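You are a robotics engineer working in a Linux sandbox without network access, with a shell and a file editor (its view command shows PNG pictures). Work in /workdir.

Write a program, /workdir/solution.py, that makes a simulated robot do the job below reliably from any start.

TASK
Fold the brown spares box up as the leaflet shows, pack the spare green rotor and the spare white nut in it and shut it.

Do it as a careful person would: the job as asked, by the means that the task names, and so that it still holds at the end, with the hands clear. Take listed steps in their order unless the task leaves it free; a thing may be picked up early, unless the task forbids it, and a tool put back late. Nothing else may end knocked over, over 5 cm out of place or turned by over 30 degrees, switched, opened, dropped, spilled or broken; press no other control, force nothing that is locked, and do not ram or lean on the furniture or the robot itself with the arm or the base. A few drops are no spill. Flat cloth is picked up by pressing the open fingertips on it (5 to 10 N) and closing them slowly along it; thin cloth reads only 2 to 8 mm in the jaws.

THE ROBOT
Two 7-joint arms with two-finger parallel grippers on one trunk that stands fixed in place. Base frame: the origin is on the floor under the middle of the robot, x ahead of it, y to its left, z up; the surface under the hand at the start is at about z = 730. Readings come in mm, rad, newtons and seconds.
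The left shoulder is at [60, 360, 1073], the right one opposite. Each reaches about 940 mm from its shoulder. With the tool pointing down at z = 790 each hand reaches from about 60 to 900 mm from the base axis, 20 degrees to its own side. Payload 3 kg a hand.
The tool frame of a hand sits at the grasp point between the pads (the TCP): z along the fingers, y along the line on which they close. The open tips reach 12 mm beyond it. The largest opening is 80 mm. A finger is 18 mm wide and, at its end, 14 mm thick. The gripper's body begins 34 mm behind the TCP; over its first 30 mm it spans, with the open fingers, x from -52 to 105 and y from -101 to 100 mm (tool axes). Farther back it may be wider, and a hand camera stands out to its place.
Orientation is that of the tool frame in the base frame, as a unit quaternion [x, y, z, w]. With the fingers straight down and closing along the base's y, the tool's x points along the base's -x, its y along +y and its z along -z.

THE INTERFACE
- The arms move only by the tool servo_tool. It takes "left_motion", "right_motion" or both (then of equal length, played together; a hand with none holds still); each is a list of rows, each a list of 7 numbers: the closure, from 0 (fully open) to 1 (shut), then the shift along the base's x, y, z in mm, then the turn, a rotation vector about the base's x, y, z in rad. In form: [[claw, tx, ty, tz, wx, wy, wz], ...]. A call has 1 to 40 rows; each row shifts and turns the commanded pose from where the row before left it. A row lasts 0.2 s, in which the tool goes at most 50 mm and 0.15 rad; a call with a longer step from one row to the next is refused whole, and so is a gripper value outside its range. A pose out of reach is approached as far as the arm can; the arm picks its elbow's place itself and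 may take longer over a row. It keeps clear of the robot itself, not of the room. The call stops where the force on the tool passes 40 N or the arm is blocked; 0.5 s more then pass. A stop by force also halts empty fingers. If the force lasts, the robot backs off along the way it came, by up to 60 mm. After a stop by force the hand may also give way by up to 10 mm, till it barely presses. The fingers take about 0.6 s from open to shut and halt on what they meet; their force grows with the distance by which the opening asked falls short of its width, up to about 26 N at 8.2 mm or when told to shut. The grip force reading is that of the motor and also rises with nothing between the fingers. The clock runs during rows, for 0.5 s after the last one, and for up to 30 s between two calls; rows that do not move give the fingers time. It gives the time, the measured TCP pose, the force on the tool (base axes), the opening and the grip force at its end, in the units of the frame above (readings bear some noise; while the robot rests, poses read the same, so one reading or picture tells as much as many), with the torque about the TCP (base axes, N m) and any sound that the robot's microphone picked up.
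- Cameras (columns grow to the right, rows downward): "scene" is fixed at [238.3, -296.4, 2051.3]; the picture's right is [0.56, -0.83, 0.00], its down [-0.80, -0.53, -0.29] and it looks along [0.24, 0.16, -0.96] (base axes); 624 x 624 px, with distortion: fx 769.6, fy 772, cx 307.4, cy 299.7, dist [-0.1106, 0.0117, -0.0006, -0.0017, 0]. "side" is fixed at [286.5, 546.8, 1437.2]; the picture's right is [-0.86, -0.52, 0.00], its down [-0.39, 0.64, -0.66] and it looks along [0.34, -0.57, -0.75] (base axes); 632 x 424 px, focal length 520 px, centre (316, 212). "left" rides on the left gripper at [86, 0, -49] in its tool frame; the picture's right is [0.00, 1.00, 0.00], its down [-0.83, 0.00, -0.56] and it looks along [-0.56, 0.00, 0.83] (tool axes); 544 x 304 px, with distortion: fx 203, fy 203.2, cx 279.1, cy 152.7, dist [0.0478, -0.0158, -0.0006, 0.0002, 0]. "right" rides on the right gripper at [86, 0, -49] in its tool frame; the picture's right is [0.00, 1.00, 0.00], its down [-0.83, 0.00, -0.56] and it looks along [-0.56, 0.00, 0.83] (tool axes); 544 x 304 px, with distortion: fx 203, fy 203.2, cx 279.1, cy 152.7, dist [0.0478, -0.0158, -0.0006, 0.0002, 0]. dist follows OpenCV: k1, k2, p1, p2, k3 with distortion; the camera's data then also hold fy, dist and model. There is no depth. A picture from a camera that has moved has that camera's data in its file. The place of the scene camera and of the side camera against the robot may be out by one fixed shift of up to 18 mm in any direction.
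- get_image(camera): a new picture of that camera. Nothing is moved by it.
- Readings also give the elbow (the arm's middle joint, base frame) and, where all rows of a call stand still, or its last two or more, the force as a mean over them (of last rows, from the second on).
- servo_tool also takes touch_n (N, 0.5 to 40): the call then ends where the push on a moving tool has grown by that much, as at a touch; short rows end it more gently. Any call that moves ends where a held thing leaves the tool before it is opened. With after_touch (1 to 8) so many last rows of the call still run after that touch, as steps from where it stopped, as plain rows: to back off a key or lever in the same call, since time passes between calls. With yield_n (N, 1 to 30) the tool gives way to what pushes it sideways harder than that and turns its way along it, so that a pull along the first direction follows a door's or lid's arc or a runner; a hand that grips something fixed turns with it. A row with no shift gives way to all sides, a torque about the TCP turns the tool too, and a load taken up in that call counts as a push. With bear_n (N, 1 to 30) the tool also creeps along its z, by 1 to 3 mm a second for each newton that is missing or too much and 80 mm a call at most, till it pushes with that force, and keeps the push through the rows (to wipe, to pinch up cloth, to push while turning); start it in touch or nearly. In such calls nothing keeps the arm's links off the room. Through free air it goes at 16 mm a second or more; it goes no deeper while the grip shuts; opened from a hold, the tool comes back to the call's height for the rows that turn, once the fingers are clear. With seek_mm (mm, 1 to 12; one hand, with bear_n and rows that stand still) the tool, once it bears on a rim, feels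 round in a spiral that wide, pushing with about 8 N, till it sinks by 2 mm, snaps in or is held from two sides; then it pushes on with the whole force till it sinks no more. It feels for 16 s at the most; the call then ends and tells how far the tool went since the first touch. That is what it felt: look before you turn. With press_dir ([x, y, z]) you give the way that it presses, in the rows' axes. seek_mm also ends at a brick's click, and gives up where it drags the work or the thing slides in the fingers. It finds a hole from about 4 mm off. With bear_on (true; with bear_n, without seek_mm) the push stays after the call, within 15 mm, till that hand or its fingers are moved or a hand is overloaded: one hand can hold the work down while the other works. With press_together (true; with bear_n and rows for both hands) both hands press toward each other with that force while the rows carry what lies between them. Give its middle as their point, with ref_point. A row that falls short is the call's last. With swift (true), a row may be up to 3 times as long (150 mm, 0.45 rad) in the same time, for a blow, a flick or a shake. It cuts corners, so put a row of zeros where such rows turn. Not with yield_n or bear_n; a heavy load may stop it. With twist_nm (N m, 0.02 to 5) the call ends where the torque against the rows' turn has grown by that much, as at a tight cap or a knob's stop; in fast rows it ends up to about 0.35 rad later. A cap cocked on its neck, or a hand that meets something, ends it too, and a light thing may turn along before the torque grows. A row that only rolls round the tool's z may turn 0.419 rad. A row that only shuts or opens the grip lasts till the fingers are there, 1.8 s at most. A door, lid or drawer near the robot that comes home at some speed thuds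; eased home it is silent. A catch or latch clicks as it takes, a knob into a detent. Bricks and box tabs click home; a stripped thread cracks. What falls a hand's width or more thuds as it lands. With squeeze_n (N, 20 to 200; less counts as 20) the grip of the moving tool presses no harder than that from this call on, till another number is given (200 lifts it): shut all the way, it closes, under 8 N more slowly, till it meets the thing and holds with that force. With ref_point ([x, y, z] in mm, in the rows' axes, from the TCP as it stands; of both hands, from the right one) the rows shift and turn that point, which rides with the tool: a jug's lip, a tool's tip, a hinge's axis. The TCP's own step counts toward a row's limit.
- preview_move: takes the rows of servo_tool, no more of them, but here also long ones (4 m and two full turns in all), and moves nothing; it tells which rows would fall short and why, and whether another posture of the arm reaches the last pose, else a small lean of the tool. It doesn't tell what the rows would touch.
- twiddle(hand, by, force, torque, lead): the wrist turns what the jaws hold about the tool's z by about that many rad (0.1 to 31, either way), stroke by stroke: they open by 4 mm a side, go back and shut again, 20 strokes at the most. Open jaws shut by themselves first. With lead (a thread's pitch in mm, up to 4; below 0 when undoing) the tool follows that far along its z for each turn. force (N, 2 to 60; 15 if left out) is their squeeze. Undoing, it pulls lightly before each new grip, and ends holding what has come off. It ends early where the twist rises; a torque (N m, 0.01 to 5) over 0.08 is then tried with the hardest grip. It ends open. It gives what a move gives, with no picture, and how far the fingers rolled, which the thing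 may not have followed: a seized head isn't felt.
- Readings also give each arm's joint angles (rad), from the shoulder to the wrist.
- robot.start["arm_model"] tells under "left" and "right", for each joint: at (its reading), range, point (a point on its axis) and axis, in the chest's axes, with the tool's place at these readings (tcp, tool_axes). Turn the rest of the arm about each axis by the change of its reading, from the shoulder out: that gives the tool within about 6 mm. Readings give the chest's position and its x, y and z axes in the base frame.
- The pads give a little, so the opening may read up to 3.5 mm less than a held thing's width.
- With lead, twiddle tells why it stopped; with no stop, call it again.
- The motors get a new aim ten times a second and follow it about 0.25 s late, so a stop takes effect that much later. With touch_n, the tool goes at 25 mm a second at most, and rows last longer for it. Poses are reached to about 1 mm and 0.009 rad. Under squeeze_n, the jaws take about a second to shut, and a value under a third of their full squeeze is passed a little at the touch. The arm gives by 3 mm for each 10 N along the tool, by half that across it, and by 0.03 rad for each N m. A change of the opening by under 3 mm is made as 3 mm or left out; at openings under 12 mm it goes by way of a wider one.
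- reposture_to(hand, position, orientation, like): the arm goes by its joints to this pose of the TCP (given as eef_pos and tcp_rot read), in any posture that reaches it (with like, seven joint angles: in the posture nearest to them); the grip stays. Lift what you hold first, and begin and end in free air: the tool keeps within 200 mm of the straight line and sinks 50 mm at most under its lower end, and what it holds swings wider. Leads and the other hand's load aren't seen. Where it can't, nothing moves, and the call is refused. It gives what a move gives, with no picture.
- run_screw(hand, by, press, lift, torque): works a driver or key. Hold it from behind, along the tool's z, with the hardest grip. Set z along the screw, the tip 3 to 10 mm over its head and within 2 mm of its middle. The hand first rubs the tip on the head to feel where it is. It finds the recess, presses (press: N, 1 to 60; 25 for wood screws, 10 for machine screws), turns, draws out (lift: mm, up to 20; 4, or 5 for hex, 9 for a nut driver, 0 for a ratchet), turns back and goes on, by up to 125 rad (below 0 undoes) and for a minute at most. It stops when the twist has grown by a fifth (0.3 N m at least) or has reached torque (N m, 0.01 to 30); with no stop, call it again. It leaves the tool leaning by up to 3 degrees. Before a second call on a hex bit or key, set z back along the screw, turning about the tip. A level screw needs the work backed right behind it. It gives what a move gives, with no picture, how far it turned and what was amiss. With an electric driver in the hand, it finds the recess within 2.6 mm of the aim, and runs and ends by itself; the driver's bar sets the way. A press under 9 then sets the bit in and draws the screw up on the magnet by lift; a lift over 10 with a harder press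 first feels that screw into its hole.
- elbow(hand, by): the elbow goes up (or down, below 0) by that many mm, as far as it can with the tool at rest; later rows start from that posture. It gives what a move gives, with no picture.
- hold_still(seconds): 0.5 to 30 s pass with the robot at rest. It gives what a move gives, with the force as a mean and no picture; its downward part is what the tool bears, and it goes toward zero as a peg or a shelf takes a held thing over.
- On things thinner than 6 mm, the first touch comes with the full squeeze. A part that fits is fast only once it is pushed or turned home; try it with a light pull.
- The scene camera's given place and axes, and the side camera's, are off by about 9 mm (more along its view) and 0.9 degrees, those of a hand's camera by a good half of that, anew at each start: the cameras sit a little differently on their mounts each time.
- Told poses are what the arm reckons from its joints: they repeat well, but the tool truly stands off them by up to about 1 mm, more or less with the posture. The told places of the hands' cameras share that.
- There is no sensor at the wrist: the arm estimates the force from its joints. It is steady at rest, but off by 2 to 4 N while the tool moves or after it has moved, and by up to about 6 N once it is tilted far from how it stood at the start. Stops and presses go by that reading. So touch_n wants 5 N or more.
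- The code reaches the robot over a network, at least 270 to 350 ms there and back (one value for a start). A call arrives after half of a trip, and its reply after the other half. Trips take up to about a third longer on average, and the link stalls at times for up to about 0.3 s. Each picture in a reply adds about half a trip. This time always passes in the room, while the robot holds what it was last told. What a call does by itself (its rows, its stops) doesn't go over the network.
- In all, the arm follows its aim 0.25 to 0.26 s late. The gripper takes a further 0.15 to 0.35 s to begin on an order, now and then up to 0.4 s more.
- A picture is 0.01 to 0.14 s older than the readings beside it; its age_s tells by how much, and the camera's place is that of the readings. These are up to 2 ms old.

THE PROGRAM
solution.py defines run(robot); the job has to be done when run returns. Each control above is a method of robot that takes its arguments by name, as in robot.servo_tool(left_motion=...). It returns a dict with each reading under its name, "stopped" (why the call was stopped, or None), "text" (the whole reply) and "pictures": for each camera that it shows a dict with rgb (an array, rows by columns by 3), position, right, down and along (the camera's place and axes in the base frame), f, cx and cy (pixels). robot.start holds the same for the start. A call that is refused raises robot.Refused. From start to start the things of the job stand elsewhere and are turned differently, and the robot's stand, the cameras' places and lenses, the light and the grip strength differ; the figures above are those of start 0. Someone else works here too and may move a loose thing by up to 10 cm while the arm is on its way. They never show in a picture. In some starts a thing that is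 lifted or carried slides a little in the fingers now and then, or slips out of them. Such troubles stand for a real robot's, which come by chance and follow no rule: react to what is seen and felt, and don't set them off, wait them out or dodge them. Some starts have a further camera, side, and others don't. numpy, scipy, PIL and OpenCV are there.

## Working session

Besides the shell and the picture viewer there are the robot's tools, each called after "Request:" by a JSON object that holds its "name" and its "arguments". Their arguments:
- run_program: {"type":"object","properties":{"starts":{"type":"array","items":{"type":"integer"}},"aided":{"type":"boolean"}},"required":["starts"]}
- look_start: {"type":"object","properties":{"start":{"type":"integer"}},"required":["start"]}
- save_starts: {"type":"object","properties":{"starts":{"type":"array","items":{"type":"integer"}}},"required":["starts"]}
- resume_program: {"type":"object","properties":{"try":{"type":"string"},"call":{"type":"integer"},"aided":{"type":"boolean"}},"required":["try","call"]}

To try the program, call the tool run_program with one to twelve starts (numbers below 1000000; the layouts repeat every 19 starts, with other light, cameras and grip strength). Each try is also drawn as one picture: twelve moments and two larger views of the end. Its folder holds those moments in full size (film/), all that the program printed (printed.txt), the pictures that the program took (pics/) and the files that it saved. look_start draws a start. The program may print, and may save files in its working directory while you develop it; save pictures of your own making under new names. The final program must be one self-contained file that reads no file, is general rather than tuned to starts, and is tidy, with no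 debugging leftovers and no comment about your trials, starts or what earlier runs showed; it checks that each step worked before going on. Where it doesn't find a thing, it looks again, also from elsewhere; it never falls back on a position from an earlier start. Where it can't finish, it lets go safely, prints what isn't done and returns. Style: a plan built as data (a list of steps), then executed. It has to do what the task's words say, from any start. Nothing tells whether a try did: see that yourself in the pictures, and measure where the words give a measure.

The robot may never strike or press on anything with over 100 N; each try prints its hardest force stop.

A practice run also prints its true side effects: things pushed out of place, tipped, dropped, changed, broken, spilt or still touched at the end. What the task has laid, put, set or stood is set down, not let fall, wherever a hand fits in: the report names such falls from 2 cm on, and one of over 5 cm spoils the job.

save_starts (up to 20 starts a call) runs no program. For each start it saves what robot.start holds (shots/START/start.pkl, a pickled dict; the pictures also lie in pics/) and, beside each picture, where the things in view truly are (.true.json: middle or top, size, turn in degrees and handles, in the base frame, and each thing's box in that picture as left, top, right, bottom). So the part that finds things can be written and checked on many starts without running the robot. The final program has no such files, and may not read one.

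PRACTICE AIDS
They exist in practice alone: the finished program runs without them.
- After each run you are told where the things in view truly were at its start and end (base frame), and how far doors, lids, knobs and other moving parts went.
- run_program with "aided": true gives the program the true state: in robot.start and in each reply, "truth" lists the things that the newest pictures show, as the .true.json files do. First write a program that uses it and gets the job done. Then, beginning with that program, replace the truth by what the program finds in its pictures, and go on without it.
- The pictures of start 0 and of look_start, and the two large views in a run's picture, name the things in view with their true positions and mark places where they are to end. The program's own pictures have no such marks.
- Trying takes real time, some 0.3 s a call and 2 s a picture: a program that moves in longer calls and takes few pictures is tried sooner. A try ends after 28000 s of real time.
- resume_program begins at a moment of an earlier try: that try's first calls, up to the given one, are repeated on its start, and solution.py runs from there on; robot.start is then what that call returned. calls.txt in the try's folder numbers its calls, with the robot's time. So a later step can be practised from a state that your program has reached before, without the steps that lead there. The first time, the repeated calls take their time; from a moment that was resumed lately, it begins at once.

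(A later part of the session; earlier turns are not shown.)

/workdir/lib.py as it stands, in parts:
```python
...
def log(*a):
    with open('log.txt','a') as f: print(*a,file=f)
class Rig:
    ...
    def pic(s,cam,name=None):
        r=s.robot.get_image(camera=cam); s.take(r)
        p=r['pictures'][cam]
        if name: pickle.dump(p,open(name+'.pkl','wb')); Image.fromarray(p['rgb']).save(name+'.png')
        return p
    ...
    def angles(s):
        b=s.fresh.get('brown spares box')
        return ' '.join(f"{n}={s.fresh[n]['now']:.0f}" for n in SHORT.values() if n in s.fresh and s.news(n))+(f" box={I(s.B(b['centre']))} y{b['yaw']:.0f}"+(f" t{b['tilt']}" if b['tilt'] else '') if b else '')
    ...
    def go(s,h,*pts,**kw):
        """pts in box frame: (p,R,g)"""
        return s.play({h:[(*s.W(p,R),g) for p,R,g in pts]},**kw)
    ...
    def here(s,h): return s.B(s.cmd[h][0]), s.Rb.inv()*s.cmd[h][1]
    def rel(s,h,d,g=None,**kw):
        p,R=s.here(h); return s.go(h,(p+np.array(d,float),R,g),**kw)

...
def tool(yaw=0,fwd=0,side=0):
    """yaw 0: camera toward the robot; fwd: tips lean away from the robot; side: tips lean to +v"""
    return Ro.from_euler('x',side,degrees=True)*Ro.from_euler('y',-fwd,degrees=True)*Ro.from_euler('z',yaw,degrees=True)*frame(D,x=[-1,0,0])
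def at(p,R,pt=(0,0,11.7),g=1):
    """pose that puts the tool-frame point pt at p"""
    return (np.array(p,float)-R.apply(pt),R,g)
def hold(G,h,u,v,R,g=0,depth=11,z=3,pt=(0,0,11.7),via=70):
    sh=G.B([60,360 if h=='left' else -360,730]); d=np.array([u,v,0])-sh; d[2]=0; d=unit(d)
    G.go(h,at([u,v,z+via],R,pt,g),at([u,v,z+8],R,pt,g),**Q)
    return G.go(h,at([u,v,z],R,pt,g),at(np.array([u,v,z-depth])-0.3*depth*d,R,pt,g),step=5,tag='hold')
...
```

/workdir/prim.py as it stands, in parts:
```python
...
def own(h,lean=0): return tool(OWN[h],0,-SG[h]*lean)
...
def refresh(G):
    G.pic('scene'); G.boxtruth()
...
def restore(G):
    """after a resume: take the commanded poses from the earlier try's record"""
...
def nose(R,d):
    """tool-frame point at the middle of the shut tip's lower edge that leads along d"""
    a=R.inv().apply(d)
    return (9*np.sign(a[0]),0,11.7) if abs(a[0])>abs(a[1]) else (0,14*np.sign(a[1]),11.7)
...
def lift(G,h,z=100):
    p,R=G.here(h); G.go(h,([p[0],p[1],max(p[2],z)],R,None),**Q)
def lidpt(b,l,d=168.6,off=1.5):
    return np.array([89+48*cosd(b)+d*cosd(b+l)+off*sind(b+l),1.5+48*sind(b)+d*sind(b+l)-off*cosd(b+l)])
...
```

```bash
cd /workdir; my/L
```

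```text
/workdir/runs/058_start0
[370] hold  R -96,-42,62 e 2,2,8 F -3,0,19 | LS=89 RS=89 RF=90 LB=64 FW=89 WT=90 IW=90 LID=10 LW=97 RW=91 FL=77 box=-1,-1,2 y-2 
[374] engage  L 1,316,30 e 1,4,1 F 2,7,0 | LID=8 FL=106 box=0,-1,1 y-2  L:fing-FL-6 L:body-FL-1
[376] 0,35  L 2,291,93 e 2,5,2 F 0,12,6 | LID=32 FL=85 box=0,-2,1 y-2  L:fing-FL-6 L:body-FL-1
[379] 15,35  L 1,256,136 e 1,1,1 F -1,0,1 | BW=4 LID=47 FL=77 box=0,-2,1 y-2  L:fing-FL-3
[382] 35,35  L 1,198,180 e 1,0,-1 F -2,-1,-1 | BW=7 LID=65 box=0,-2,1 y-2 
[384] 55,35  L 0,128,202 e 0,0,-1 F -1,0,0 | RB=64 BW=0 LID=24 box=0,-2,2 y-2 
[387] 75,35  L 0,65,201 e 0,0,-1 F -2,-1,-1 |  box=0,-2,2 y-2 
[390] 90,35  L 0,18,185 e 0,0,-1 F -2,-1,0 |  box=0,-2,2 y-2 
[395] back  L 0,274,171 e 0,0,-1 F -1,-3,0 |  box=0,-2,2 y-2 
```

```bash
cd /workdir; cat >> prim.py <<'E'
def ear3(G,h,su,name,z=34,start=0):
    R=own(h)
    def S(u,v,z=z): return at([su*u,v,z],R)
    p,_=G.here(h); way=[(115,130),(95,130),(78,124),(64,113),(55,99),(52,73),(58,55),(68,50)]
    first=[(142,128),(64,128)][start]
    G.go(h,(p*[1,1,0]+[0,0,max(p[2],110)],R,1),S(*first,100),S(*first),**Q)
    G.go(h,*[S(*w) for w in way[3*start:]],step=12,tag=name+' a')
    G.go(h,S(77,50),step=5,tag=name)
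    G.go(h,S(68,50),S(58,55),S(52,73),S(55,99),S(55,108),S(55,110,100),step=15,tag='free')
E
cat > solution.py <<'E'
import sys; sys.path.insert(0,'/workdir')
from prim import *
def run(robot):
    G=Rig(robot); restore(G); refresh(G)
    ear3(G,'left',1,'RB',start=1); ear3(G,'left',-1,'LB',start=1)
    G.go('left',at([0,360,110],own('left')),at([0,360,110],tool(0)),**Q)
    lift(G,'right',110)
    hold(G,'right',-96.5,-40,own('right',10),g=1,depth=7,z=49.5,via=50); refresh(G)
    h='left'; R=tool(0); pt=nose(R,[0,-1,0])
    def P(v,z): return at([0,v,z],R,pt,1)
    def A(b,l,pre=2,eng=12):
        v,z=lidpt(b,l); e=b+l
        if e<=90: return P(v-pre,z-eng)
        return P(*lidpt(b,l,168.6-eng,1.5))
    G.go(h,P(330,60),P(325,18),**Q)
    G.go(h,A(0,10,-3),A(0,12),step=5,tag='engage')
    G.go(h,*[A(0,l) for l in (15,20,25,30)],step=10,tag='0,30')
    for b0,b1 in ((0,15),(15,35),(35,55),(55,75),(75,90)):
        G.go(h,*[A(b,30) for b in np.linspace(b0,b1,5)],step=12,tag=f'{b1},30')
    G.pic('scene')
    G.go(h,*[A(b,30) for b in np.linspace(90,35,8)],P(260,160),step=20,tag='back')
    G.pic('scene')
E
```

```text
(no output)
```

Request:
{"name": "resume_program", "arguments": {"try": "056_start0", "call": 183, "aided": true}}

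```text
start 0: the program ran to its end; ended at 423 s after 25 calls; force stops 0; side effects: spares box left side is still touched; picture: runs/059_start0/film.png
truly, at the start (base frame, mm): brown spares box middle [541.0, -29.0, 731.0], turned -7.0 degrees; spare green rotor middle [562.0, -396.0, 746.0], turned -139.0 degrees; brown spares box inside top [541.0, -27.0, 733.0], turned -7.0 degrees; spare white nut middle [550.0, -301.0, 743.0], turned -169.0 degrees; brown spares box right side middle [661.0, -43.0, 731.0], turned to 0.0 degrees (shut 90.0, open 0.0); brown spares box right back ear middle [674.0, 69.0, 731.0], turned to 0.0 degrees (shut 90.0, open 0.0); brown spares box back wall middle [554.0, 83.0, 731.0], turned to -0.0 degrees (shut 90.0, open 0.0); brown spares box right front ear middle [647.0, -157.0, 731.0], turned to -0.0 degrees (shut 90.0, open 0.0); brown spares box front wall middle [528.0, -142.0, 731.0], turned to -0.0 degrees (shut 90.0, open 0.0); brown spares box wall top middle [525.0, -169.0, 731.0], turned to -0.0 degrees (shut 90.0, open 0.0); brown spares box left side middle [421.0, -15.0, 731.0], turned to 0.0 degrees (shut 90.0, open 0.0); brown spares box right lid wing middle [677.0, 181.0, 731.0], turned to 0.0 degrees (shut 90.0, open 0.0); spares box leaflet middle [903.0, -4.0, 863.0], turned -87.0 degrees; brown spares box lid middle [567.0, 191.0, 731.0], turned to 0.0 degrees (shut 90.0, open 0.0); brown spares box inner wall middle [521.0, -196.0, 731.0], turned to 0.0 degrees (shut 90.0, open 0.0); brown spares box left back ear middle [435.0, 97.0, 731.0], turned to 0.0 degrees (shut 90.0, open 0.0)
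truly, at the end (base frame, mm): brown spares box middle [475.0, 17.0, 732.0], turned -2.0 degrees; spare green rotor middle [562.0, -396.0, 746.0], turned -139.0 degrees; brown spares box inside top [475.0, 18.0, 733.0], turned -2.0 degrees; spare white nut middle [550.0, -301.0, 743.0], turned -169.0 degrees; brown spares box left side middle [378.0, 20.0, 756.0], turned to 89.3 degrees (shut 90.0, open 0.0); brown spares box left front ear middle [405.0, -67.0, 756.0], turned to 89.6 degrees (shut 90.0, open 0.0); brown spares box lid flap middle [484.0, 313.0, 801.0], turned to 76.8 degrees (shut 90.0, open 0.0); brown spares box wall top middle [472.0, -69.0, 780.0], turned to 89.6 degrees (shut 90.0, open 0.0); brown spares box inner wall middle [472.0, -65.0, 756.0], turned to 89.5 degrees (shut 90.0, open 0.0); brown spares box front wall middle [472.0, -73.0, 756.0], turned to 89.4 degrees (shut 90.0, open 0.0); brown spares box left back ear middle [408.0, 104.0, 756.0], turned to 90.7 degrees (shut 90.0, open 0.0); brown spares box lid middle [481.0, 234.0, 757.0], turned to 16.2 degrees (shut 90.0, open 0.0); brown spares box left lid wing middle [392.0, 234.0, 776.0], turned to 97.1 degrees (shut 90.0, open 0.0); brown spares box right lid wing middle [573.0, 229.0, 776.0], turned to 90.8 degrees (shut 90.0, open 0.0); brown spares box right front ear middle [540.0, -71.0, 756.0], turned to 89.6 degrees (shut 90.0, open 0.0); brown spares box back wall middle [478.0, 130.0, 732.0], turned to 0.9 degrees (shut 90.0, open 0.0)
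truly, parts that move: brown spares box right side turns from 90 (shut) to 0 (open) degrees: 0 at the start, 0 to 89.2 on the way, 89.2 at the end; brown spares box right back ear turns from 90 (shut) to 0 (open) degrees: 0 at the start, 0 to 172 on the way, 90.5 at the end; brown spares box back wall turns from 90 (shut) to 0 (open) degrees: -0 at the start, -0.8 to 18.5 on the way, 0.9 at the end; brown spares box right front ear turns from 90 (shut) to 0 (open) degrees: -0 at the start, -0 to 89.6 on the way, 89.6 at the end; brown spares box front wall turns from 90 (shut) to 0 (open) degrees: -0 at the start, -0 to 89.4 on the way, 89.4 at the end; brown spares box wall top turns from 90 (shut) to 0 (open) degrees: -0 at the start, -0 to 89.6 on the way, 89.6 at the end; brown spares box left side turns from 90 (shut) to 0 (open) degrees: 0 at the start, 0 to 89.3 on the way, 89.3 at the end; brown spares box right lid wing turns from 90 (shut) to 0 (open) degrees: 0 at the start, 0 to 90.8 on the way, 90.8 at the end
```

```bash
cd /workdir; my/L
```

```text
/workdir/runs/059_start0
[373] RB a  L 68,50,46 e 0,0,0 F -1,-2,-1 | LS=89 RS=89 RF=90 LB=64 RB=162 FW=89 WT=90 IW=90 LID=10 LW=97 RW=91 box=0,0,2 y-1 
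[374] RB  L 76,50,46 e -1,0,0 F -3,-1,2 | RB=172 box=0,0,2 y-1 
[378] free  L 55,111,111 e 0,1,0 F -2,-2,-1 | RB=91 box=0,0,2 y-1 
[383] LB a  L -68,51,46 e 0,1,0 F 0,-2,-1 | LB=162 box=0,0,2 y-1 
[384] LB  L -76,51,45 e 1,1,0 F 2,1,0 | LB=172 box=0,0,2 y-1  L:fing-LS2
[387] free  L -55,111,111 e 0,1,-1 F -1,-2,-1 | LB=91 box=0,0,2 y-1 
[397] hold  R -96,-42,62 e 2,2,8 F 0,-2,18 | LID=11 FL=77 box=-1,-1,2 y-2 
[401] engage  L 0,316,35 e 0,1,0 F -1,4,0 | FL=104 box=0,0,2 y-2  L:fing-FL-7 L:body-FL-1
[403] 0,30  L 1,298,85 e 1,2,0 F -1,4,3 | LID=28 FL=86 box=0,0,2 y-2  L:fing-FL-7 L:body-FL-1
[406] 15,30  L 0,268,131 e 0,1,-1 F -1,-1,0 | BW=9 LID=37 FL=77 box=0,0,2 y-2  L:fing-FL-4 L:body-FL1
[409] 35,30  L 0,214,181 e 0,1,0 F 0,-1,1 | BW=18 LID=48 box=0,0,2 y-2 
[411] 55,30  L -1,145,208 e -1,0,0 F -1,1,0 | LID=61 FL=79 box=0,0,2 y-2 
[414] 75,30  L 0,77,210 e 0,1,-1 F -2,1,1 | BW=1 LID=16 box=0,0,2 y-2 
[417] 90,30  L 0,27,197 e 0,1,-1 F -1,-1,-1 |  box=0,0,2 y-2 
[422] back  L -1,276,171 e -1,2,-1 F -1,-1,-1 | FL=77 box=0,0,2 y-2 
```

```bash
cd /workdir; my/C 397 059_start0; grep -n "39[0-9]\.\|40[0-2]\." runs/059_start0/calls.txt; cat > solution.py <<'E'
import sys; sys.path.insert(0,'/workdir')
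from prim import *
def run(robot):
    G=Rig(robot); restore(G); refresh(G)
    h='left'
    def A(b,l,lam,g=1,up=0):
        v,z=lidpt(b,l,168.6,0); return at([0,v,z],tool(0,0,lam),(0,0,26+up),g)
    G.go(h,A(0,11,0,.6,50),A(0,11,0,.6),**Q)
    G.go(h,*[A(0,11,0)]*4,squeeze_n=20,tag='grip')
    way=[(0,11,0),(10,20,5),(30,20,15),(50,20,22),(70,20,25),(88,20,25)]
    for w0,w1 in zip(way,way[1:]):
        G.go(h,*[A(*w) for w in np.linspace(w0,w1,5)[1:]],step=12,tag=str(w1))
    G.pic('scene')
    G.go(h,*[A(*w) for w in np.linspace(w1,(45,8,25),8)[1:]],step=15,tag='back')
    G.go(h,*[A(45,8,25,.3)]*4,tag='open')
    G.go(h,A(45,8,25,.3,60),step=15,tag='off')
    G.go(h,at([0,300,250],tool(0)),tag='away')
    G.pic('scene'); log(G.angles())
E
```

```text
197 397.4 s get_image
193:193 392.4 s servo_tool
194:194 393.6 s servo_tool
195:195 395.4 s servo_tool
196:196 397.0 s servo_tool
197:197 397.4 s get_image
198:198 399.2 s servo_tool
199:199 401.2 s servo_tool
```

Request:
{"name": "resume_program", "arguments": {"try": "059_start0", "call": 196, "aided": true}}

```text
start 0: the program ran to its end; ended at 425 s after 14 calls; force stops 0; side effects: spares box left side is still touched; picture: runs/060_start0/film.png
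truly, at the start (base frame, mm): brown spares box middle [541.0, -29.0, 731.0], turned -7.0 degrees; spare green rotor middle [562.0, -396.0, 746.0], turned -139.0 degrees; brown spares box inside top [541.0, -27.0, 733.0], turned -7.0 degrees; spare white nut middle [550.0, -301.0, 743.0], turned -169.0 degrees; brown spares box right side middle [661.0, -43.0, 731.0], turned to 0.0 degrees (shut 90.0, open 0.0); brown spares box right back ear middle [674.0, 69.0, 731.0], turned to 0.0 degrees (shut 90.0, open 0.0); brown spares box back wall middle [554.0, 83.0, 731.0], turned to -0.0 degrees (shut 90.0, open 0.0); brown spares box right front ear middle [647.0, -157.0, 731.0], turned to -0.0 degrees (shut 90.0, open 0.0); brown spares box front wall middle [528.0, -142.0, 731.0], turned to -0.0 degrees (shut 90.0, open 0.0); brown spares box wall top middle [525.0, -169.0, 731.0], turned to -0.0 degrees (shut 90.0, open 0.0); brown spares box left side middle [421.0, -15.0, 731.0], turned to 0.0 degrees (shut 90.0, open 0.0); brown spares box right lid wing middle [677.0, 181.0, 731.0], turned to 0.0 degrees (shut 90.0, open 0.0); spares box leaflet middle [903.0, -4.0, 863.0], turned -87.0 degrees; brown spares box lid middle [567.0, 191.0, 731.0], turned to 0.0 degrees (shut 90.0, open 0.0); brown spares box inner wall middle [521.0, -196.0, 731.0], turned to 0.0 degrees (shut 90.0, open 0.0); brown spares box left back ear middle [435.0, 97.0, 731.0], turned to 0.0 degrees (shut 90.0, open 0.0)
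truly, at the end (base frame, mm): brown spares box middle [476.0, 17.0, 732.0], turned -2.0 degrees; spare green rotor middle [562.0, -396.0, 746.0], turned -139.0 degrees; brown spares box inside top [476.0, 19.0, 733.0], turned -2.0 degrees; spare white nut middle [550.0, -301.0, 743.0], turned -169.0 degrees; brown spares box left side middle [379.0, 20.0, 756.0], turned to 89.2 degrees (shut 90.0, open 0.0); brown spares box wall top middle [473.0, -69.0, 780.0], turned to 89.6 degrees (shut 90.0, open 0.0); brown spares box inner wall middle [473.0, -65.0, 756.0], turned to 89.5 degrees (shut 90.0, open 0.0); brown spares box lid flap middle [483.0, 262.0, 896.0], turned to 49.5 degrees (shut 90.0, open 0.0); brown spares box front wall middle [473.0, -72.0, 756.0], turned to 89.4 degrees (shut 90.0, open 0.0); brown spares box left back ear middle [409.0, 104.0, 756.0], turned to 90.7 degrees (shut 90.0, open 0.0); brown spares box right front ear middle [541.0, -71.0, 756.0], turned to 89.6 degrees (shut 90.0, open 0.0); brown spares box back wall middle [479.0, 127.0, 744.0], turned to 31.0 degrees (shut 90.0, open 0.0); brown spares box right side middle [573.0, 14.0, 756.0], turned to 89.2 degrees (shut 90.0, open 0.0); brown spares box lid middle [482.0, 206.0, 817.0], turned to 14.8 degrees (shut 90.0, open 0.0); brown spares box right back ear middle [548.0, 100.0, 756.0], turned to 90.5 degrees (shut 90.0, open 0.0); brown spares box left lid wing middle [392.0, 197.0, 832.0], turned to 97.2 degrees (shut 90.0, open 0.0)
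truly, parts that move: brown spares box right side turns from 90 (shut) to 0 (open) degrees: 0 at the start, 0 to 89.2 on the way, 89.2 at the end; brown spares box right back ear turns from 90 (shut) to 0 (open) degrees: 0 at the start, 0 to 172 on the way, 90.5 at the end; brown spares box back wall turns from 90 (shut) to 0 (open) degrees: -0 at the start, -0.8 to 81.6 on the way, 31 at the end; brown spares box right front ear turns from 90 (shut) to 0 (open) degrees: -0 at the start, -0 to 89.6 on the way, 89.6 at the end; brown spares box front wall turns from 90 (shut) to 0 (open) degrees: -0 at the start, -0 to 89.4 on the way, 89.4 at the end; brown spares box wall top turns from 90 (shut) to 0 (open) degrees: -0 at the start, -0 to 89.6 on the way, 89.6 at the end; brown spares box left side turns from 90 (shut) to 0 (open) degrees: 0 at the start, 0 to 89.2 on the way, 89.2 at the end; brown spares box right lid wing turns from 90 (shut) to 0 (open) degrees: 0 at the start, 0 to 90.8 on the way, 90.8 at the end
```

```bash
cd /workdir; my/L
```

```text
/workdir/runs/060_start0
[402] grip  L 0,302,59 e 0,-1,-1 F -3,-2,-1 w2.9 f26 | LS=89 RS=89 RF=90 LB=91 FW=89 WT=90 IW=90 LID=11 LW=97 RW=91 FL=79 box=0,0,1 y-2  L:fing-FL-1
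[404] (10, 20, 5)  L 0,280,119 e 0,0,-1 F -1,-2,-1 w2.9 f26 | BW=8 LID=22 FL=64 box=0,0,2 y-2  L:fing-FL-1
[407] (30, 20, 15)  L -1,232,179 e -1,0,-1 F -3,-4,-4 w2.9 f26 | BW=22 LID=28 FL=53 box=0,0,3 y-2 t1  L:fing-FL-1
[409] (50, 20, 22)  L -1,168,221 e -1,0,0 F -4,-2,-4 w2.9 f26 | BW=42 FL=40 box=1,0,3 y-2 t1  L:fing-FL-1
[412] (70, 20, 25)  L -1,95,238 e -1,1,0 F -1,0,-3 w2.9 f26 | BW=64 FL=24 box=1,0,3 y-2  L:fing-FL-1
[414] (88, 20, 25)  L -1,28,233 e -1,1,-1 F -2,2,-1 w2.9 f26 | BW=82 FL=6 box=1,0,2 y-2  l7/l724 L:fing-FL-0
[418] back  L -1,214,193 e -1,0,-1 F -2,-3,0 w2.9 f26 | BW=39 LID=15 FL=60 box=1,0,2 y-2 t1  L:fing-FL-1
[421] open  L -1,214,194 e -1,1,0 F -1,0,1 w55.7 f0 | BW=31 FL=50 box=1,0,2 y-2 
[422] off  L -1,189,248 e -1,0,0 F 0,-2,1 w55.7 f0 |  box=1,0,2 y-2 
[424] away  L -1,302,262 e -1,2,0 F -2,-1,1 w13.9 f0 | RB=90 box=1,0,2 y-2 
 box=1,0,2 y-2
```

```bash
cd /workdir; cat > solution.py <<'E'
import sys; sys.path.insert(0,'/workdir')
from prim import *
def run(robot):
    G=Rig(robot); restore(G); refresh(G)
    h='left'
    def A(b,l,lam,g=1,up=0):
        v,z=lidpt(b,l,168.6,0); return at([0,v,z],tool(0,0,lam),(0,0,26+up),g)
    G.go(h,A(0,11,0,.6,50),A(0,11,0,.6),**Q)
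    G.go(h,*[A(0,11,0)]*4,squeeze_n=20,tag='grip')
    way=[(0,11,0),(10,16,10),(30,16,25),(50,16,32),(64,16,35)]
    for w0,w1 in zip(way,way[1:]):
        G.go(h,*[A(*w) for w in np.linspace(w0,w1,5)[1:]],step=12,tag=str(w1))
    G.go(h,*[A(*w) for w in np.linspace(w1,(28,12,25),8)[1:]],step=15,tag='back')
    G.go(h,*[A(28,12,25,.3)]*4,tag='open')
    G.go(h,A(28,12,25,.3,60),step=15,tag='off')
    def B(b,l,d=148,off=1.5):
        lam=np.clip(b+l-95,-35,0); R=tool(0,0,lam); return at([0,*lidpt(b,l,d,off)],R,nose(R,[0,-1,0]))
    G.go(h,at([0,320,200],tool(0)),B(22,12,190,40),B(22,12,150,30),tag='behind')
    way=[(22,12),(35,15),(50,20),(65,25),(80,30),(90,35)]
    for w0,w1 in zip(way,way[1:]):
        G.go(h,*[B(*w) for w in np.linspace(w0,w1,4)[1:]],step=12,tag=str(w1))
    lift(G,'right',90); G.rel('right',[0,-200,0],tag='holder away')
    way=[(90,35),(90,50),(90,62),(90,70),(90,76),(90,82),(90,87),(90,90),(90,92)]
    for w0,w1 in zip(way,way[1:]):
        G.go(h,*[B(*w) for w in np.linspace(w0,w1,4)[1:]],step=8,tag=str(w1))
    G.rel(h,[0,0,15],step=5,tag='up'); G.rel(h,[0,0,100],step=10,tag='up')
    G.pic('scene'); log(G.angles())
E
```

```text
(no output)
```

Request:
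{"name": "resume_program", "arguments": {"try": "059_start0", "call": 196, "aided": true}}

```text
start 0: the program ran to its end; ended at 454 s after 29 calls; force stops 0; side effects: spares box lid is still touched; picture: runs/061_start0/film.png
truly, at the start (base frame, mm): brown spares box middle [541.0, -29.0, 731.0], turned -7.0 degrees; spare green rotor middle [562.0, -396.0, 746.0], turned -139.0 degrees; brown spares box inside top [541.0, -27.0, 733.0], turned -7.0 degrees; spare white nut middle [550.0, -301.0, 743.0], turned -169.0 degrees; brown spares box right side middle [661.0, -43.0, 731.0], turned to 0.0 degrees (shut 90.0, open 0.0); brown spares box right back ear middle [674.0, 69.0, 731.0], turned to 0.0 degrees (shut 90.0, open 0.0); brown spares box back wall middle [554.0, 83.0, 731.0], turned to -0.0 degrees (shut 90.0, open 0.0); brown spares box right front ear middle [647.0, -157.0, 731.0], turned to -0.0 degrees (shut 90.0, open 0.0); brown spares box front wall middle [528.0, -142.0, 731.0], turned to -0.0 degrees (shut 90.0, open 0.0); brown spares box wall top middle [525.0, -169.0, 731.0], turned to -0.0 degrees (shut 90.0, open 0.0); brown spares box left side middle [421.0, -15.0, 731.0], turned to 0.0 degrees (shut 90.0, open 0.0); brown spares box right lid wing middle [677.0, 181.0, 731.0], turned to 0.0 degrees (shut 90.0, open 0.0); spares box leaflet middle [903.0, -4.0, 863.0], turned -87.0 degrees; brown spares box lid middle [567.0, 191.0, 731.0], turned to 0.0 degrees (shut 90.0, open 0.0); brown spares box inner wall middle [521.0, -196.0, 731.0], turned to 0.0 degrees (shut 90.0, open 0.0); brown spares box left back ear middle [435.0, 97.0, 731.0], turned to 0.0 degrees (shut 90.0, open 0.0)
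truly, at the end (base frame, mm): brown spares box middle [471.0, -24.0, 731.0], turned -14.0 degrees; spare green rotor middle [562.0, -396.0, 746.0], turned -139.0 degrees; spare white nut middle [550.0, -301.0, 743.0], turned -169.0 degrees; brown spares box lid flap middle [460.0, -65.0, 898.0], turned to 29.4 degrees (shut 90.0, open 0.0); brown spares box lid middle [480.0, 13.0, 836.0], turned to 59.1 degrees (shut 90.0, open 0.0); brown spares box right lid wing middle [565.0, -25.0, 825.0], turned to 90.7 degrees (shut 90.0, open 0.0); brown spares box left lid wing middle [389.0, 21.0, 825.0], turned to 94.7 degrees (shut 90.0, open 0.0); brown spares box wall top middle [450.0, -107.0, 780.0], turned to 89.6 degrees (shut 90.0, open 0.0); brown spares box front wall middle [449.0, -110.0, 756.0], turned to 89.4 degrees (shut 90.0, open 0.0); brown spares box right side middle [565.0, -48.0, 756.0], turned to 89.2 degrees (shut 90.0, open 0.0); brown spares box back wall middle [494.0, 67.0, 755.0], turned to 77.8 degrees (shut 90.0, open 0.0); brown spares box left side middle [377.0, 0.0, 756.0], turned to 89.3 degrees (shut 90.0, open 0.0); brown spares box right back ear middle [560.0, 42.0, 756.0], turned to 89.0 degrees (shut 90.0, open 0.0); brown spares box left back ear middle [425.0, 77.0, 756.0], turned to 88.7 degrees (shut 90.0, open 0.0); grey tray middle [562.0, -362.0, 735.0], turned -169.0 degrees; spares box leaflet middle [903.0, -4.0, 863.0], turned -87.0 degrees
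truly, parts that move: brown spares box right side turns from 90 (shut) to 0 (open) degrees: 0 at the start, 0 to 89.2 on the way, 89.2 at the end; brown spares box right back ear turns from 90 (shut) to 0 (open) degrees: 0 at the start, 0 to 90.6 on the way, 89 at the end; brown spares box back wall turns from 90 (shut) to 0 (open) degrees: -0 at the start, -0 to 90.5 on the way, 77.8 at the end; brown spares box right front ear turns from 90 (shut) to 0 (open) degrees: -0 at the start, -0 to -0 on the way, -0 at the end; brown spares box front wall turns from 90 (shut) to 0 (open) degrees: -0 at the start, -0 to 89.4 on the way, 89.4 at the end; brown spares box wall top turns from 90 (shut) to 0 (open) degrees: -0 at the start, -0 to 89.6 on the way, 89.6 at the end; brown spares box left side turns from 90 (shut) to 0 (open) degrees: 0 at the start, 0 to 89.5 on the way, 89.3 at the end; brown spares box right lid wing turns from 90 (shut) to 0 (open) degrees: 0 at the start, 0 to 90.8 on the way, 90.7 at the end
```

```bash
cd /workdir; my/L
```

```text
/workdir/runs/061_start0
[402] grip  L 0,302,59 e 0,-1,-1 F -3,-2,-1 w2.9 f26 | LS=89 RS=89 LF=90 LB=91 RB=90 FW=89 WT=90 LID=11 LW=97 RW=91 FL=79 box=0,0,1 y-2  L:fing-FL-1
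[404] (10, 16, 10)  L -1,283,108 e -1,0,-1 F -2,-3,-1 w2.9 f26 | BW=7 LID=20 FL=73 box=0,0,2 y-2  L:fing-FL-1
[407] (30, 16, 25)  L -1,236,170 e -1,-1,-1 F -3,-5,-5 w2.9 f26 | BW=21 LID=26 FL=66 box=0,0,3 y-2 t1  L:fing-FL-1
[409] (50, 16, 32)  L 0,175,214 e 0,0,0 F -4,-4,-5 w2.9 f26 | BW=40 LID=28 FL=53 box=1,0,3 y-2 t1  L:fing-FL-1
[412] (64, 16, 35)  L 0,125,232 e 0,0,0 F -2,-1,-4 w2.9 f26 | BW=54 FL=42 box=1,0,3 y-2 t1  L:fing-FL-1
[415] back  L -1,249,156 e -1,-1,0 F -2,-3,-4 w2.9 f26 | BW=25 LID=16 FL=74 box=1,0,3 y-2 t1  L:fing-FL-1
[418] open  L 0,249,156 e 0,0,0 F -1,-1,-1 w55.7 f0 | BW=17 box=1,0,2 y-2 
[420] off  L 0,225,210 e 0,0,0 F 0,0,0 w55.7 f0 |  box=1,0,2 y-2 
[423] behind  L -1,292,80 e -1,-1,0 F -1,0,2 | FL=80 box=1,0,2 y-2  L:fing-LID-2 L:fing-FL-2 L:body-FL-2
[425] (35, 15)  L 0,242,143 e 0,-1,0 F -1,0,0 | BW=30 LID=23 FL=77 box=1,0,2 y-2  L:fing-LID-2 L:fing-FL-3
[427] (50, 20)  L 0,189,181 e 0,0,0 F -2,0,-1 | BW=41 LID=31 box=1,0,2 y-2  L:fing-LID0 L:fing-FL-0
[429] (65, 25)  L 0,126,203 e 0,0,0 F -3,0,-1 | BW=55 LID=37 box=1,0,2 y-2  L:fing-LID2 L:fing-FL1
[431] (80, 30)  L 0,62,200 e 0,0,0 F -1,0,0 | BW=70 LID=43 box=1,0,2 y-2 
[433] (90, 35)  L 4,23,189 e 4,4,6 F 6,13,13 | BW=77 LID=44 LW=96 FL=72 box=3,-11,2 y-7  R:cube-LW-3 R:wrist-FL-2
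[436] holder away  R -97,-243,91 e 0,1,1 F -1,0,-3 | BW=76 LID=48 FL=58 box=-3,-17,1 y-15  L:fing-LID1 L:fing-FL1
[438] (90, 50)  L 1,-10,158 e 1,0,0 F -2,-1,2 | BW=87 box=-3,-21,1 y-15 
[440] (90, 62)  L 1,-27,132 e 1,0,0 F 0,1,1 | BW=90 LID=57 box=-1,-23,1 y-15 
[442] (90, 70)  L 0,-36,113 e 0,0,0 F -2,-1,2 | LID=66 box=-1,-24,1 y-15 
[443] (90, 76)  L 0,-41,98 e 0,-1,0 F -2,-2,0 | LID=73 box=0,-25,1 y-15 
[445] (90, 82)  L 1,-44,83 e 1,0,0 F 0,-1,2 | LID=80 box=1,-25,1 y-15 
[446] (90, 87)  L 1,-45,71 e 1,-1,1 F -2,-1,4 | LID=85 FL=47 box=1,-25,1 y-15 
[448] (90, 90)  L 0,-45,66 e 0,0,4 F -4,2,12 | LID=88 FL=18 box=1,-25,1 y-15 
[449] (90, 92)  L 1,-46,65 e 1,-1,7 F -6,3,18 | FL=1 box=1,-25,1 y-15 
[450] up  L 0,-45,72 e 0,0,-1 F -1,0,1 | LID=85 FL=29 box=1,-25,1 y-15 
[453] up  L 0,-45,172 e 0,0,0 F -1,-1,2 | LB=89 RB=89 BW=78 LID=59 box=-3,-41,1 y-14 
 box=-3,-41,1 y-14
```

```bash
cd /workdir; cat > solution.py <<'E'
import sys; sys.path.insert(0,'/workdir')
from prim import *
def run(robot):
    G=Rig(robot); restore(G); refresh(G)
    lift(G,'right',80); R=own('right',35)
    hold(G,'right',-96.5,-55,R,g=1,depth=9,z=49.5,pt=(9,0,11.7),via=25); refresh(G)
    h='left'
    def A(b,l,lam,g=1,up=0):
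        v,z=lidpt(b,l,168.6,0); return at([0,v,z],tool(0,0,lam),(0,0,26+up),g)
    G.go(h,A(0,11,0,.6,50),A(0,11,0,.6),**Q)
    G.go(h,*[A(0,11,0)]*4,squeeze_n=20,tag='grip')
    way=[(0,11,0),(10,18,10),(30,20,25),(50,20,35),(72,20,42)]
    for w0,w1 in zip(way,way[1:]):
        G.go(h,*[A(*w) for w in np.linspace(w0,w1,5)[1:]],step=12,tag=str(w1))
    G.go(h,*[A(*w) for w in np.linspace(w1,(28,15,25),8)[1:]],step=15,tag='back')
    G.go(h,*[A(28,15,25,.3)]*4,tag='open')
    G.go(h,A(28,15,25,.3,60),step=15,tag='off')
    def B(b,l,d=148,off=1.5):
        lam=np.clip(b+l-135,-40,0); R=tool(0,0,lam); return at([0,*lidpt(b,l,d,off)],R,nose(R,[0,-1,0]))
    G.go(h,at([0,320,200],tool(0)),B(22,14,190,30),B(22,14,150,25),tag='behind')
    way=[(22,14,150),(35,20,145),(50,25,138),(65,30,130),(80,33,125),(90,36,125)]
    for w0,w1 in zip(way,way[1:]):
        G.go(h,*[B(*w) for w in np.linspace(w0,w1,4)[1:]],step=12,tag=str(w1))
    G.go(h,B(90,45,125),step=12,tag='45')
    G.rel('right',[0,0,14],step=5,tag='holder up'); G.rel('right',[0,-150,60],tag='holder away')
    way=[(90,l,125) for l in (45,55,62,70,76,82,87,90,92)]
    for w0,w1 in zip(way,way[1:]):
        G.go(h,*[B(*w) for w in np.linspace(w0,w1,4)[1:]],step=8,tag=str(w1))
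    G.rel(h,[0,0,10],step=5,tag='up'); G.rel(h,[0,0,15],step=5,tag='up'); G.rel(h,[0,0,30],step=10,tag='up')
    G.pic('scene'); log(G.angles())
E
```

```text
(no output)
```

Request:
{"name": "resume_program", "arguments": {"try": "059_start0", "call": 196, "aided": true}}

```text
start 0: the program ran to its end; ended at 461 s after 35 calls; force stops 0; side effects: spares box lid is still touched; picture: runs/062_start0/film.png
truly, at the start (base frame, mm): brown spares box middle [541.0, -29.0, 731.0], turned -7.0 degrees; spare green rotor middle [562.0, -396.0, 746.0], turned -139.0 degrees; brown spares box inside top [541.0, -27.0, 733.0], turned -7.0 degrees; spare white nut middle [550.0, -301.0, 743.0], turned -169.0 degrees; brown spares box right side middle [661.0, -43.0, 731.0], turned to 0.0 degrees (shut 90.0, open 0.0); brown spares box right back ear middle [674.0, 69.0, 731.0], turned to 0.0 degrees (shut 90.0, open 0.0); brown spares box back wall middle [554.0, 83.0, 731.0], turned to -0.0 degrees (shut 90.0, open 0.0); brown spares box right front ear middle [647.0, -157.0, 731.0], turned to -0.0 degrees (shut 90.0, open 0.0); brown spares box front wall middle [528.0, -142.0, 731.0], turned to -0.0 degrees (shut 90.0, open 0.0); brown spares box wall top middle [525.0, -169.0, 731.0], turned to -0.0 degrees (shut 90.0, open 0.0); brown spares box left side middle [421.0, -15.0, 731.0], turned to 0.0 degrees (shut 90.0, open 0.0); brown spares box right lid wing middle [677.0, 181.0, 731.0], turned to 0.0 degrees (shut 90.0, open 0.0); spares box leaflet middle [903.0, -4.0, 863.0], turned -87.0 degrees; brown spares box lid middle [567.0, 191.0, 731.0], turned to 0.0 degrees (shut 90.0, open 0.0); brown spares box inner wall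 middle [521.0, -196.0, 731.0], turned to 0.0 degrees (shut 90.0, open 0.0); brown spares box left back ear middle [435.0, 97.0, 731.0], turned to 0.0 degrees (shut 90.0, open 0.0)
truly, at the end (base frame, mm): brown spares box middle [471.0, -15.0, 731.0], turned -2.0 degrees; spare green rotor middle [562.0, -396.0, 746.0], turned -139.0 degrees; spare white nut middle [550.0, -301.0, 743.0], turned -169.0 degrees; brown spares box lid middle [472.0, 5.0, 818.0], turned to 68.6 degrees (shut 90.0, open 0.0); brown spares box lid flap middle [468.0, -89.0, 856.0], turned to 30.5 degrees (shut 90.0, open 0.0); brown spares box right lid wing middle [563.0, -10.0, 803.0], turned to 90.8 degrees (shut 90.0, open 0.0); brown spares box left lid wing middle [381.0, -3.0, 803.0], turned to 96.3 degrees (shut 90.0, open 0.0); brown spares box wall top middle [467.0, -101.0, 780.0], turned to 89.6 degrees (shut 90.0, open 0.0); brown spares box back wall middle [474.0, 77.0, 756.0], turned to 84.0 degrees (shut 90.0, open 0.0); brown spares box right side middle [568.0, -18.0, 756.0], turned to 89.2 degrees (shut 90.0, open 0.0); brown spares box front wall middle [467.0, -104.0, 756.0], turned to 89.4 degrees (shut 90.0, open 0.0); brown spares box left side middle [374.0, -11.0, 756.0], turned to 89.1 degrees (shut 90.0, open 0.0); brown spares box right back ear middle [544.0, 68.0, 756.0], turned to 89.4 degrees (shut 90.0, open 0.0); brown spares box left back ear middle [404.0, 74.0, 756.0], turned to 89.1 degrees (shut 90.0, open 0.0); grey tray middle [562.0, -362.0, 735.0], turned -169.0 degrees; spares box leaflet middle [903.0, -4.0, 863.0], turned -87.0 degrees
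truly, parts that move: brown spares box right side turns from 90 (shut) to 0 (open) degrees: 0 at the start, 0 to 89.2 on the way, 89.2 at the end; brown spares box right back ear turns from 90 (shut) to 0 (open) degrees: 0 at the start, 0 to 90.6 on the way, 89.4 at the end; brown spares box back wall turns from 90 (shut) to 0 (open) degrees: -0 at the start, -0.1 to 90.5 on the way, 84 at the end; brown spares box right front ear turns from 90 (shut) to 0 (open) degrees: -0 at the start, -0 to -0 on the way, -0 at the end; brown spares box front wall turns from 90 (shut) to 0 (open) degrees: -0 at the start, -0 to 89.4 on the way, 89.4 at the end; brown spares box wall top turns from 90 (shut) to 0 (open) degrees: -0 at the start, -0 to 89.6 on the way, 89.6 at the end; brown spares box left side turns from 90 (shut) to 0 (open) degrees: 0 at the start, 0 to 89.2 on the way, 89.1 at the end; brown spares box right lid wing turns from 90 (shut) to 0 (open) degrees: 0 at the start, 0 to 90.8 on the way, 90.8 at the end
```

```bash
cd /workdir; my/L
```

```text
/workdir/runs/062_start0
[402] hold  R -97,-55,64 e 1,2,9 F 3,2,19 | LS=89 RS=89 LF=90 LB=91 RB=90 FW=89 WT=90 LID=11 LW=97 RW=91 FL=77 box=-1,-1,4 y-2 t1 
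[407] grip  L -1,302,59 e -1,-1,0 F -3,-5,0 w2.9 f26 | FL=78 box=-1,0,2 y-2 t1  L:fing-FL-2
[410] (10, 18, 10)  L -1,280,114 e -1,-1,-1 F -3,-4,-2 w2.9 f26 | BW=8 LID=21 FL=71 box=-1,-1,3 y-2 t1  L:fing-FL-0
[412] (30, 20, 25)  L 0,228,177 e 0,0,-1 F -2,-3,-4 w2.9 f26 | BW=22 LID=29 FL=63 box=0,-1,4 y-2 t1  L:fing-FL-1
[414] (50, 20, 35)  L 0,162,218 e 0,0,0 F -3,0,-4 w2.9 f26 | BW=42 FL=53 box=0,-1,4 y-2 t1  L:fing-FL-1
[417] (72, 20, 42)  L 0,81,234 e 0,1,-1 F -2,0,-4 w2.9 f26 | BW=65 FL=39 box=1,-2,3 y-3 t1  L:fing-FL-0
[420] back  L 0,244,162 e 0,0,0 F -3,-3,-2 w2.9 f26 | BW=28 LID=14 FL=72 box=0,-1,3 y-2 t1  L:fing-FL-0
[423] open  L 0,244,162 e 0,0,0 F -1,-1,-1 w55.7 f0 | BW=22 box=0,-1,3 y-2 t1 
[424] off  L 0,219,217 e 0,0,0 F -3,-1,-1 w55.7 f0 |  box=0,-1,3 y-2 t1 
[428] behind  L -1,289,86 e -1,1,-1 F -2,-3,2 |  box=0,-1,3 y-2 t1  L:body-FL-0
[430] (35, 20, 145)  L 0,231,147 e 0,0,0 F -1,0,0 | BW=33 LID=22 box=0,-1,3 y-2 t1  L:fing-LID-4 L:fing-FL-5
[432] (50, 25, 138)  L 0,176,170 e 0,1,-1 F -2,1,0 | BW=46 LID=29 box=0,-2,2 y-2 t1  L:fing-LID-2 L:fing-FL-0
[434] (65, 30, 130)  L 0,118,174 e 0,1,-1 F 0,1,1 | BW=58 LID=38 box=0,-2,2 y-2 
[436] (80, 33, 125)  L 0,68,170 e 0,0,0 F -2,-1,1 | BW=71 LID=44 box=0,-2,2 y-2 
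[438] (90, 36, 125)  L 0,33,160 e 0,1,-1 F -1,0,2 | BW=83 box=0,-2,2 y-2 
[440] 45  L 1,17,150 e 1,2,0 F 0,4,2 | BW=88 LID=46 box=0,-2,2 y-2  R:cube-LW1 R:cube-FL-5
[441] holder up  R -96,-55,70 e 1,0,0 F 0,-1,-4 |  box=0,-3,1 y-3  R:cube-FL-7
[444] holder away  R -99,-144,112 e -2,61,-17 F 1,-1,-4 the right forearm leant on something, up to 105 N hardest press of base, trunk or arm so far: 47 N stopped in row 5 (right hand): the arm was blocked (forearm on so
[446] (90, 55, 125)  L 0,1,135 e 0,0,0 F -1,0,2 hardest press of base, trunk or arm so far: 47 N | LID=50 box=-2,-13,1 y-2 
[447] (90, 62, 125)  L 0,-7,122 e 0,0,1 F -2,-1,3 hardest press of base, trunk or arm so far: 47 N | LID=57 box=-2,-14,1 y-2 
[449] (90, 70, 125)  L -1,-14,106 e -1,0,0 F -2,-1,2 hardest press of base, trunk or arm so far: 47 N | LID=66 box=-3,-15,1 y-2 
[451] (90, 76, 125)  L -1,-18,94 e -1,0,1 F -2,-1,1 hardest press of base, trunk or arm so far: 47 N | LID=73 box=-3,-15,1 y-2 
[452] (90, 82, 125)  L -1,-20,80 e -1,0,0 F 1,-1,2 hardest press of base, trunk or arm so far: 47 N | LID=80 FL=69 box=-2,-15,1 y-2 
[454] (90, 87, 125)  L 0,-22,71 e 0,0,1 F -3,0,4 hardest press of base, trunk or arm so far: 47 N | LID=85 FL=47 box=-2,-15,1 y-2 
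[455] (90, 90, 125)  L 0,-22,67 e 0,0,4 F -5,1,10 hardest press of base, trunk or arm so far: 47 N | LID=87 FL=28 box=-2,-15,1 y-2 
[456] (90, 92, 125)  L 0,-22,64 e 0,0,6 F -5,2,15 hardest press of base, trunk or arm so far: 47 N | LID=88 FL=2 box=-2,-15,1 y-2 
[458] up  L 0,-22,68 e 0,0,-1 F -1,-1,0 hardest press of base, trunk or arm so far: 47 N | LID=87 FL=30 box=-2,-15,1 y-2 
[459] up  L -1,-22,83 e -1,0,0 F -1,0,0 hardest press of base, trunk or arm so far: 47 N | LID=79 box=-1,-17,1 y-2 
[461] up  L -1,-21,114 e -1,1,0 F -1,0,0 hardest press of base, trunk or arm so far: 47 N | LB=89 RB=90 BW=84 LID=68 box=-2,-31,1 y-2 
 box=-2,-31,1 y-2
```

```bash
cd /workdir; C=900 my/L | grep -A0 "holder away"; cat runs/062_start0/printed.txt | tail -5; python3 - <<'E'
import pickle,numpy as np
np.set_printoptions(precision=2,suppress=True)
f=open('runs/062_start0/data.pkl','rb')
while True:
    try: r,c,tag=pickle.load(f)
    except EOFError: break
    if tag in('hold','holder up','holder away'): print(tag,r['right_eef_pos'],r['right_joint angles'],r['right_elbow'],r['stopped'])
E
ls runs/062_start0/film; cat kin.py
```

```text
[444] holder away  R -99,-144,112 e -2,61,-17 F 1,-1,-4 the right forearm leant on something, up to 105 N hardest press of base, trunk or arm so far: 47 N stopped in row 5 (right hand): the arm was blocked (forearm on something outside); the commanded pose is now t | BW=90 LID=40 box=-2,-12,1 y-2 
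hold [376.3, -34.7, 793.8] [-0.269, 0.677, 0.719, 2.676, -0.494, -0.326, -0.768] [312.0, -372.9, 1280.1] None
holder up [376.0, -36.1, 799.7] [-0.3, 0.658, 0.75, 2.684, -0.504, -0.298, -0.749] [307.1, -378.0, 1285.9] None
holder away [370.3, -125.1, 842.0] [-0.962, 0.607, 1.119, 2.875, -0.607, -0.106, -0.88] [241.1, -490.1, 1312.0] stopped in row 5 (right hand): the arm was blocked (forearm on something outside); the commanded pose is now the measured one
00_395s.png
01_397s.png
02_397s.png
03_402s.png
04_402s.png
05_424s.png
06_424s.png
07_447s.png
08_447s.png
09_461s.png
10_461s.png
11_461s.png
import numpy as np, pickle
from scipy.spatial.transform import Rotation as Ro
def rodr(a,t):
    K=np.array([[0,-a[2],a[1]],[a[2],0,-a[0]],[-a[1],a[0],0]])
    return np.eye(3)+np.sin(t)*K+(1-np.cos(t))*K@K
class Arm:
    def __init__(s,start,h):
        m=start['arm_model'][h]; c=np.array(start['chest position'])
        s.q0=np.array(m['at']); s.lim=np.array(m['range']); s.P=np.array(m['point'])+c
        s.A=np.array(m['axis']); s.A/=np.linalg.norm(s.A,axis=1)[:,None]
        s.tcp=np.array(m['tcp'])+c; s.R0=Ro.from_matrix(np.array(m['tool_axes']).T).as_matrix()
    def fk(s,q):
        R=np.eye(3); t=np.zeros(3); P=[];A=[]
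        for i in range(7):
            P.append(R@s.P[i]+t); A.append(R@s.A[i])
            Ri=rodr(s.A[i],q[i]-s.q0[i]); t=t+R@(s.P[i]-Ri@s.P[i]); R=R@Ri
        return R@s.tcp+t,R@s.R0,np.array(P),np.array(A)
    def jac(s,p,P,A): return np.r_[np.cross(A,p-P).T,A.T]
    def ik(s,p,R,q,n=60,qpref=None):
        q=np.array(q,float); W=np.r_[1,1,1,300,300,300.]
        for it in range(n):
            pc,Rc,P,A=s.fk(q)
            e=np.r_[p-pc,Ro.from_matrix(R@Rc.T).as_rotvec()]*W
            J=s.jac(pc,P,A)*W[:,None]
            mid=s.lim.mean(1); half=(s.lim[:,1]-s.lim[:,0])/2
            room=half-np.abs(q-mid)
            g=-np.sign(q-mid)*np.maximum(0,0.35-room)*0.6
            if qpref is not None: g=g+0.05*(qpref-q)*np.array([0,0,1,0,0,0,0])
            Ji=J.T@np.linalg.inv(J@J.T+25*np.eye(6))
            dq=Ji@e+(np.eye(7)-Ji@J)@g
            m=np.abs(dq).max()
            if m>0.3: dq*=0.3/m
            q=np.clip(q+dq,s.lim[:,0],s.lim[:,1])
            if np.linalg.norm(e)<0.3 and m<3e-3: break
        return q,np.linalg.norm(e)

def hand_boxes(w=0.):
    """(lo,hi) boxes in the tool frame"""
    g=w/2
    B=[((-9,g,-8),(9,g+14,11.7)),((-9,-g-14,-8),(9,-g,11.7)),
       ((-10.5,g,-34),(10.5,g+26,-8)),((-10.5,-g-26,-34),(10.5,-g,-8)),
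       ((-22,-101,-50),(22,100,-34)),((-32,-103,-112),(32,101,-50)),
       ((-52,-22,-93),(-29,22,-49)),((30,-22,-70),(105,22,-38)),
       ((-40,-40,-160),(40,40,-100))]
    return [(np.array(a,float),np.array(b,float)) for a,b in B]
def box_pts(lo,hi,d=12):
    ax=[np.linspace(lo[i],hi[i],max(2,int((hi[i]-lo[i])/d)+2)) for i in range(3)]
    P=np.stack(np.meshgrid(*ax,indexing='ij'),-1).reshape(-1,3)
    return P[((np.abs(P-lo)<1e-6)|(np.abs(P-hi)<1e-6)).sum(1)>=1]
_c={}
def hand_pts(w):
    k=round(w)
    if k not in _c: _c[k]=np.vstack([box_pts(*b) for b in hand_boxes(w)])
    return _c[k]
def sdf(P,boxes):
    out=np.full(len(P),1e9)
    for lo,hi in boxes:
        q=np.maximum(lo-P,P-hi); out=np.minimum(out,np.linalg.norm(np.maximum(q,0),axis=1)+np.minimum(q.max(1),0))
    return out
def hand_gap(a,b):
    (p,R,w),(p2,R2,w2)=a,b
    d1=sdf((hand_pts(w)@R.T+p-p2)@R2,hand_boxes(w2)).min()
    d2=sdf((hand_pts(w2)@R2.T+p2-p)@R,hand_boxes(w)).min()
    return min(d1,d2)
def segd(a,b,c,d):
    t=np.linspace(0,1,25)[:,None]; P=a+(b-a)*t
    u=d-c; k=np.clip((P-c)@u/max(u@u,1e-9),0,1)[:,None]
    return np.linalg.norm(P-c-u*k,axis=1).min()

def capsules(arm,q,h):
    p,R,P,A=arm.fk(np.array(q,float))
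    def meet(i,j):
        t=np.linalg.lstsq(np.c_[A[i],-A[j]],P[j]-P[i],rcond=None)[0]; return P[i]+A[i]*t[0]
    S=meet(0,1); W=meet(4,5); E=P[3]+A[3]*((W-P[3])@A[3]); z=R[:,2]
    f=A[4]*np.sign(A[4]@(W-E)); J=P[6]+A[6]*((W-P[6])@A[6])
    side=np.cross(-z,J-W); side/=np.linalg.norm(side); side*=(1 if h=='right' else -1)
    return {'upper':(S,E,65),'fore':(E,W-f*230,62),'fork':(W-f*200+side*45,W+side*88,36),'knob':(W+side*60,W+side*88,44),'l6':(W,J,50),'l7':(J-z*36,J+z*110,47)}
def seg2(a,b,c,d):
    return segd(a,b,c,d)
def arm_gap(arms,qs):
    L=capsules(arms['left'],qs['left'],'left'); Rr=capsules(arms['right'],qs['right'],'right')
    return min((segd(a,b,c,d)-r-s,k+'/'+m) for k,(a,b,r) in L.items() for m,(c,d,s) in Rr.items())
```

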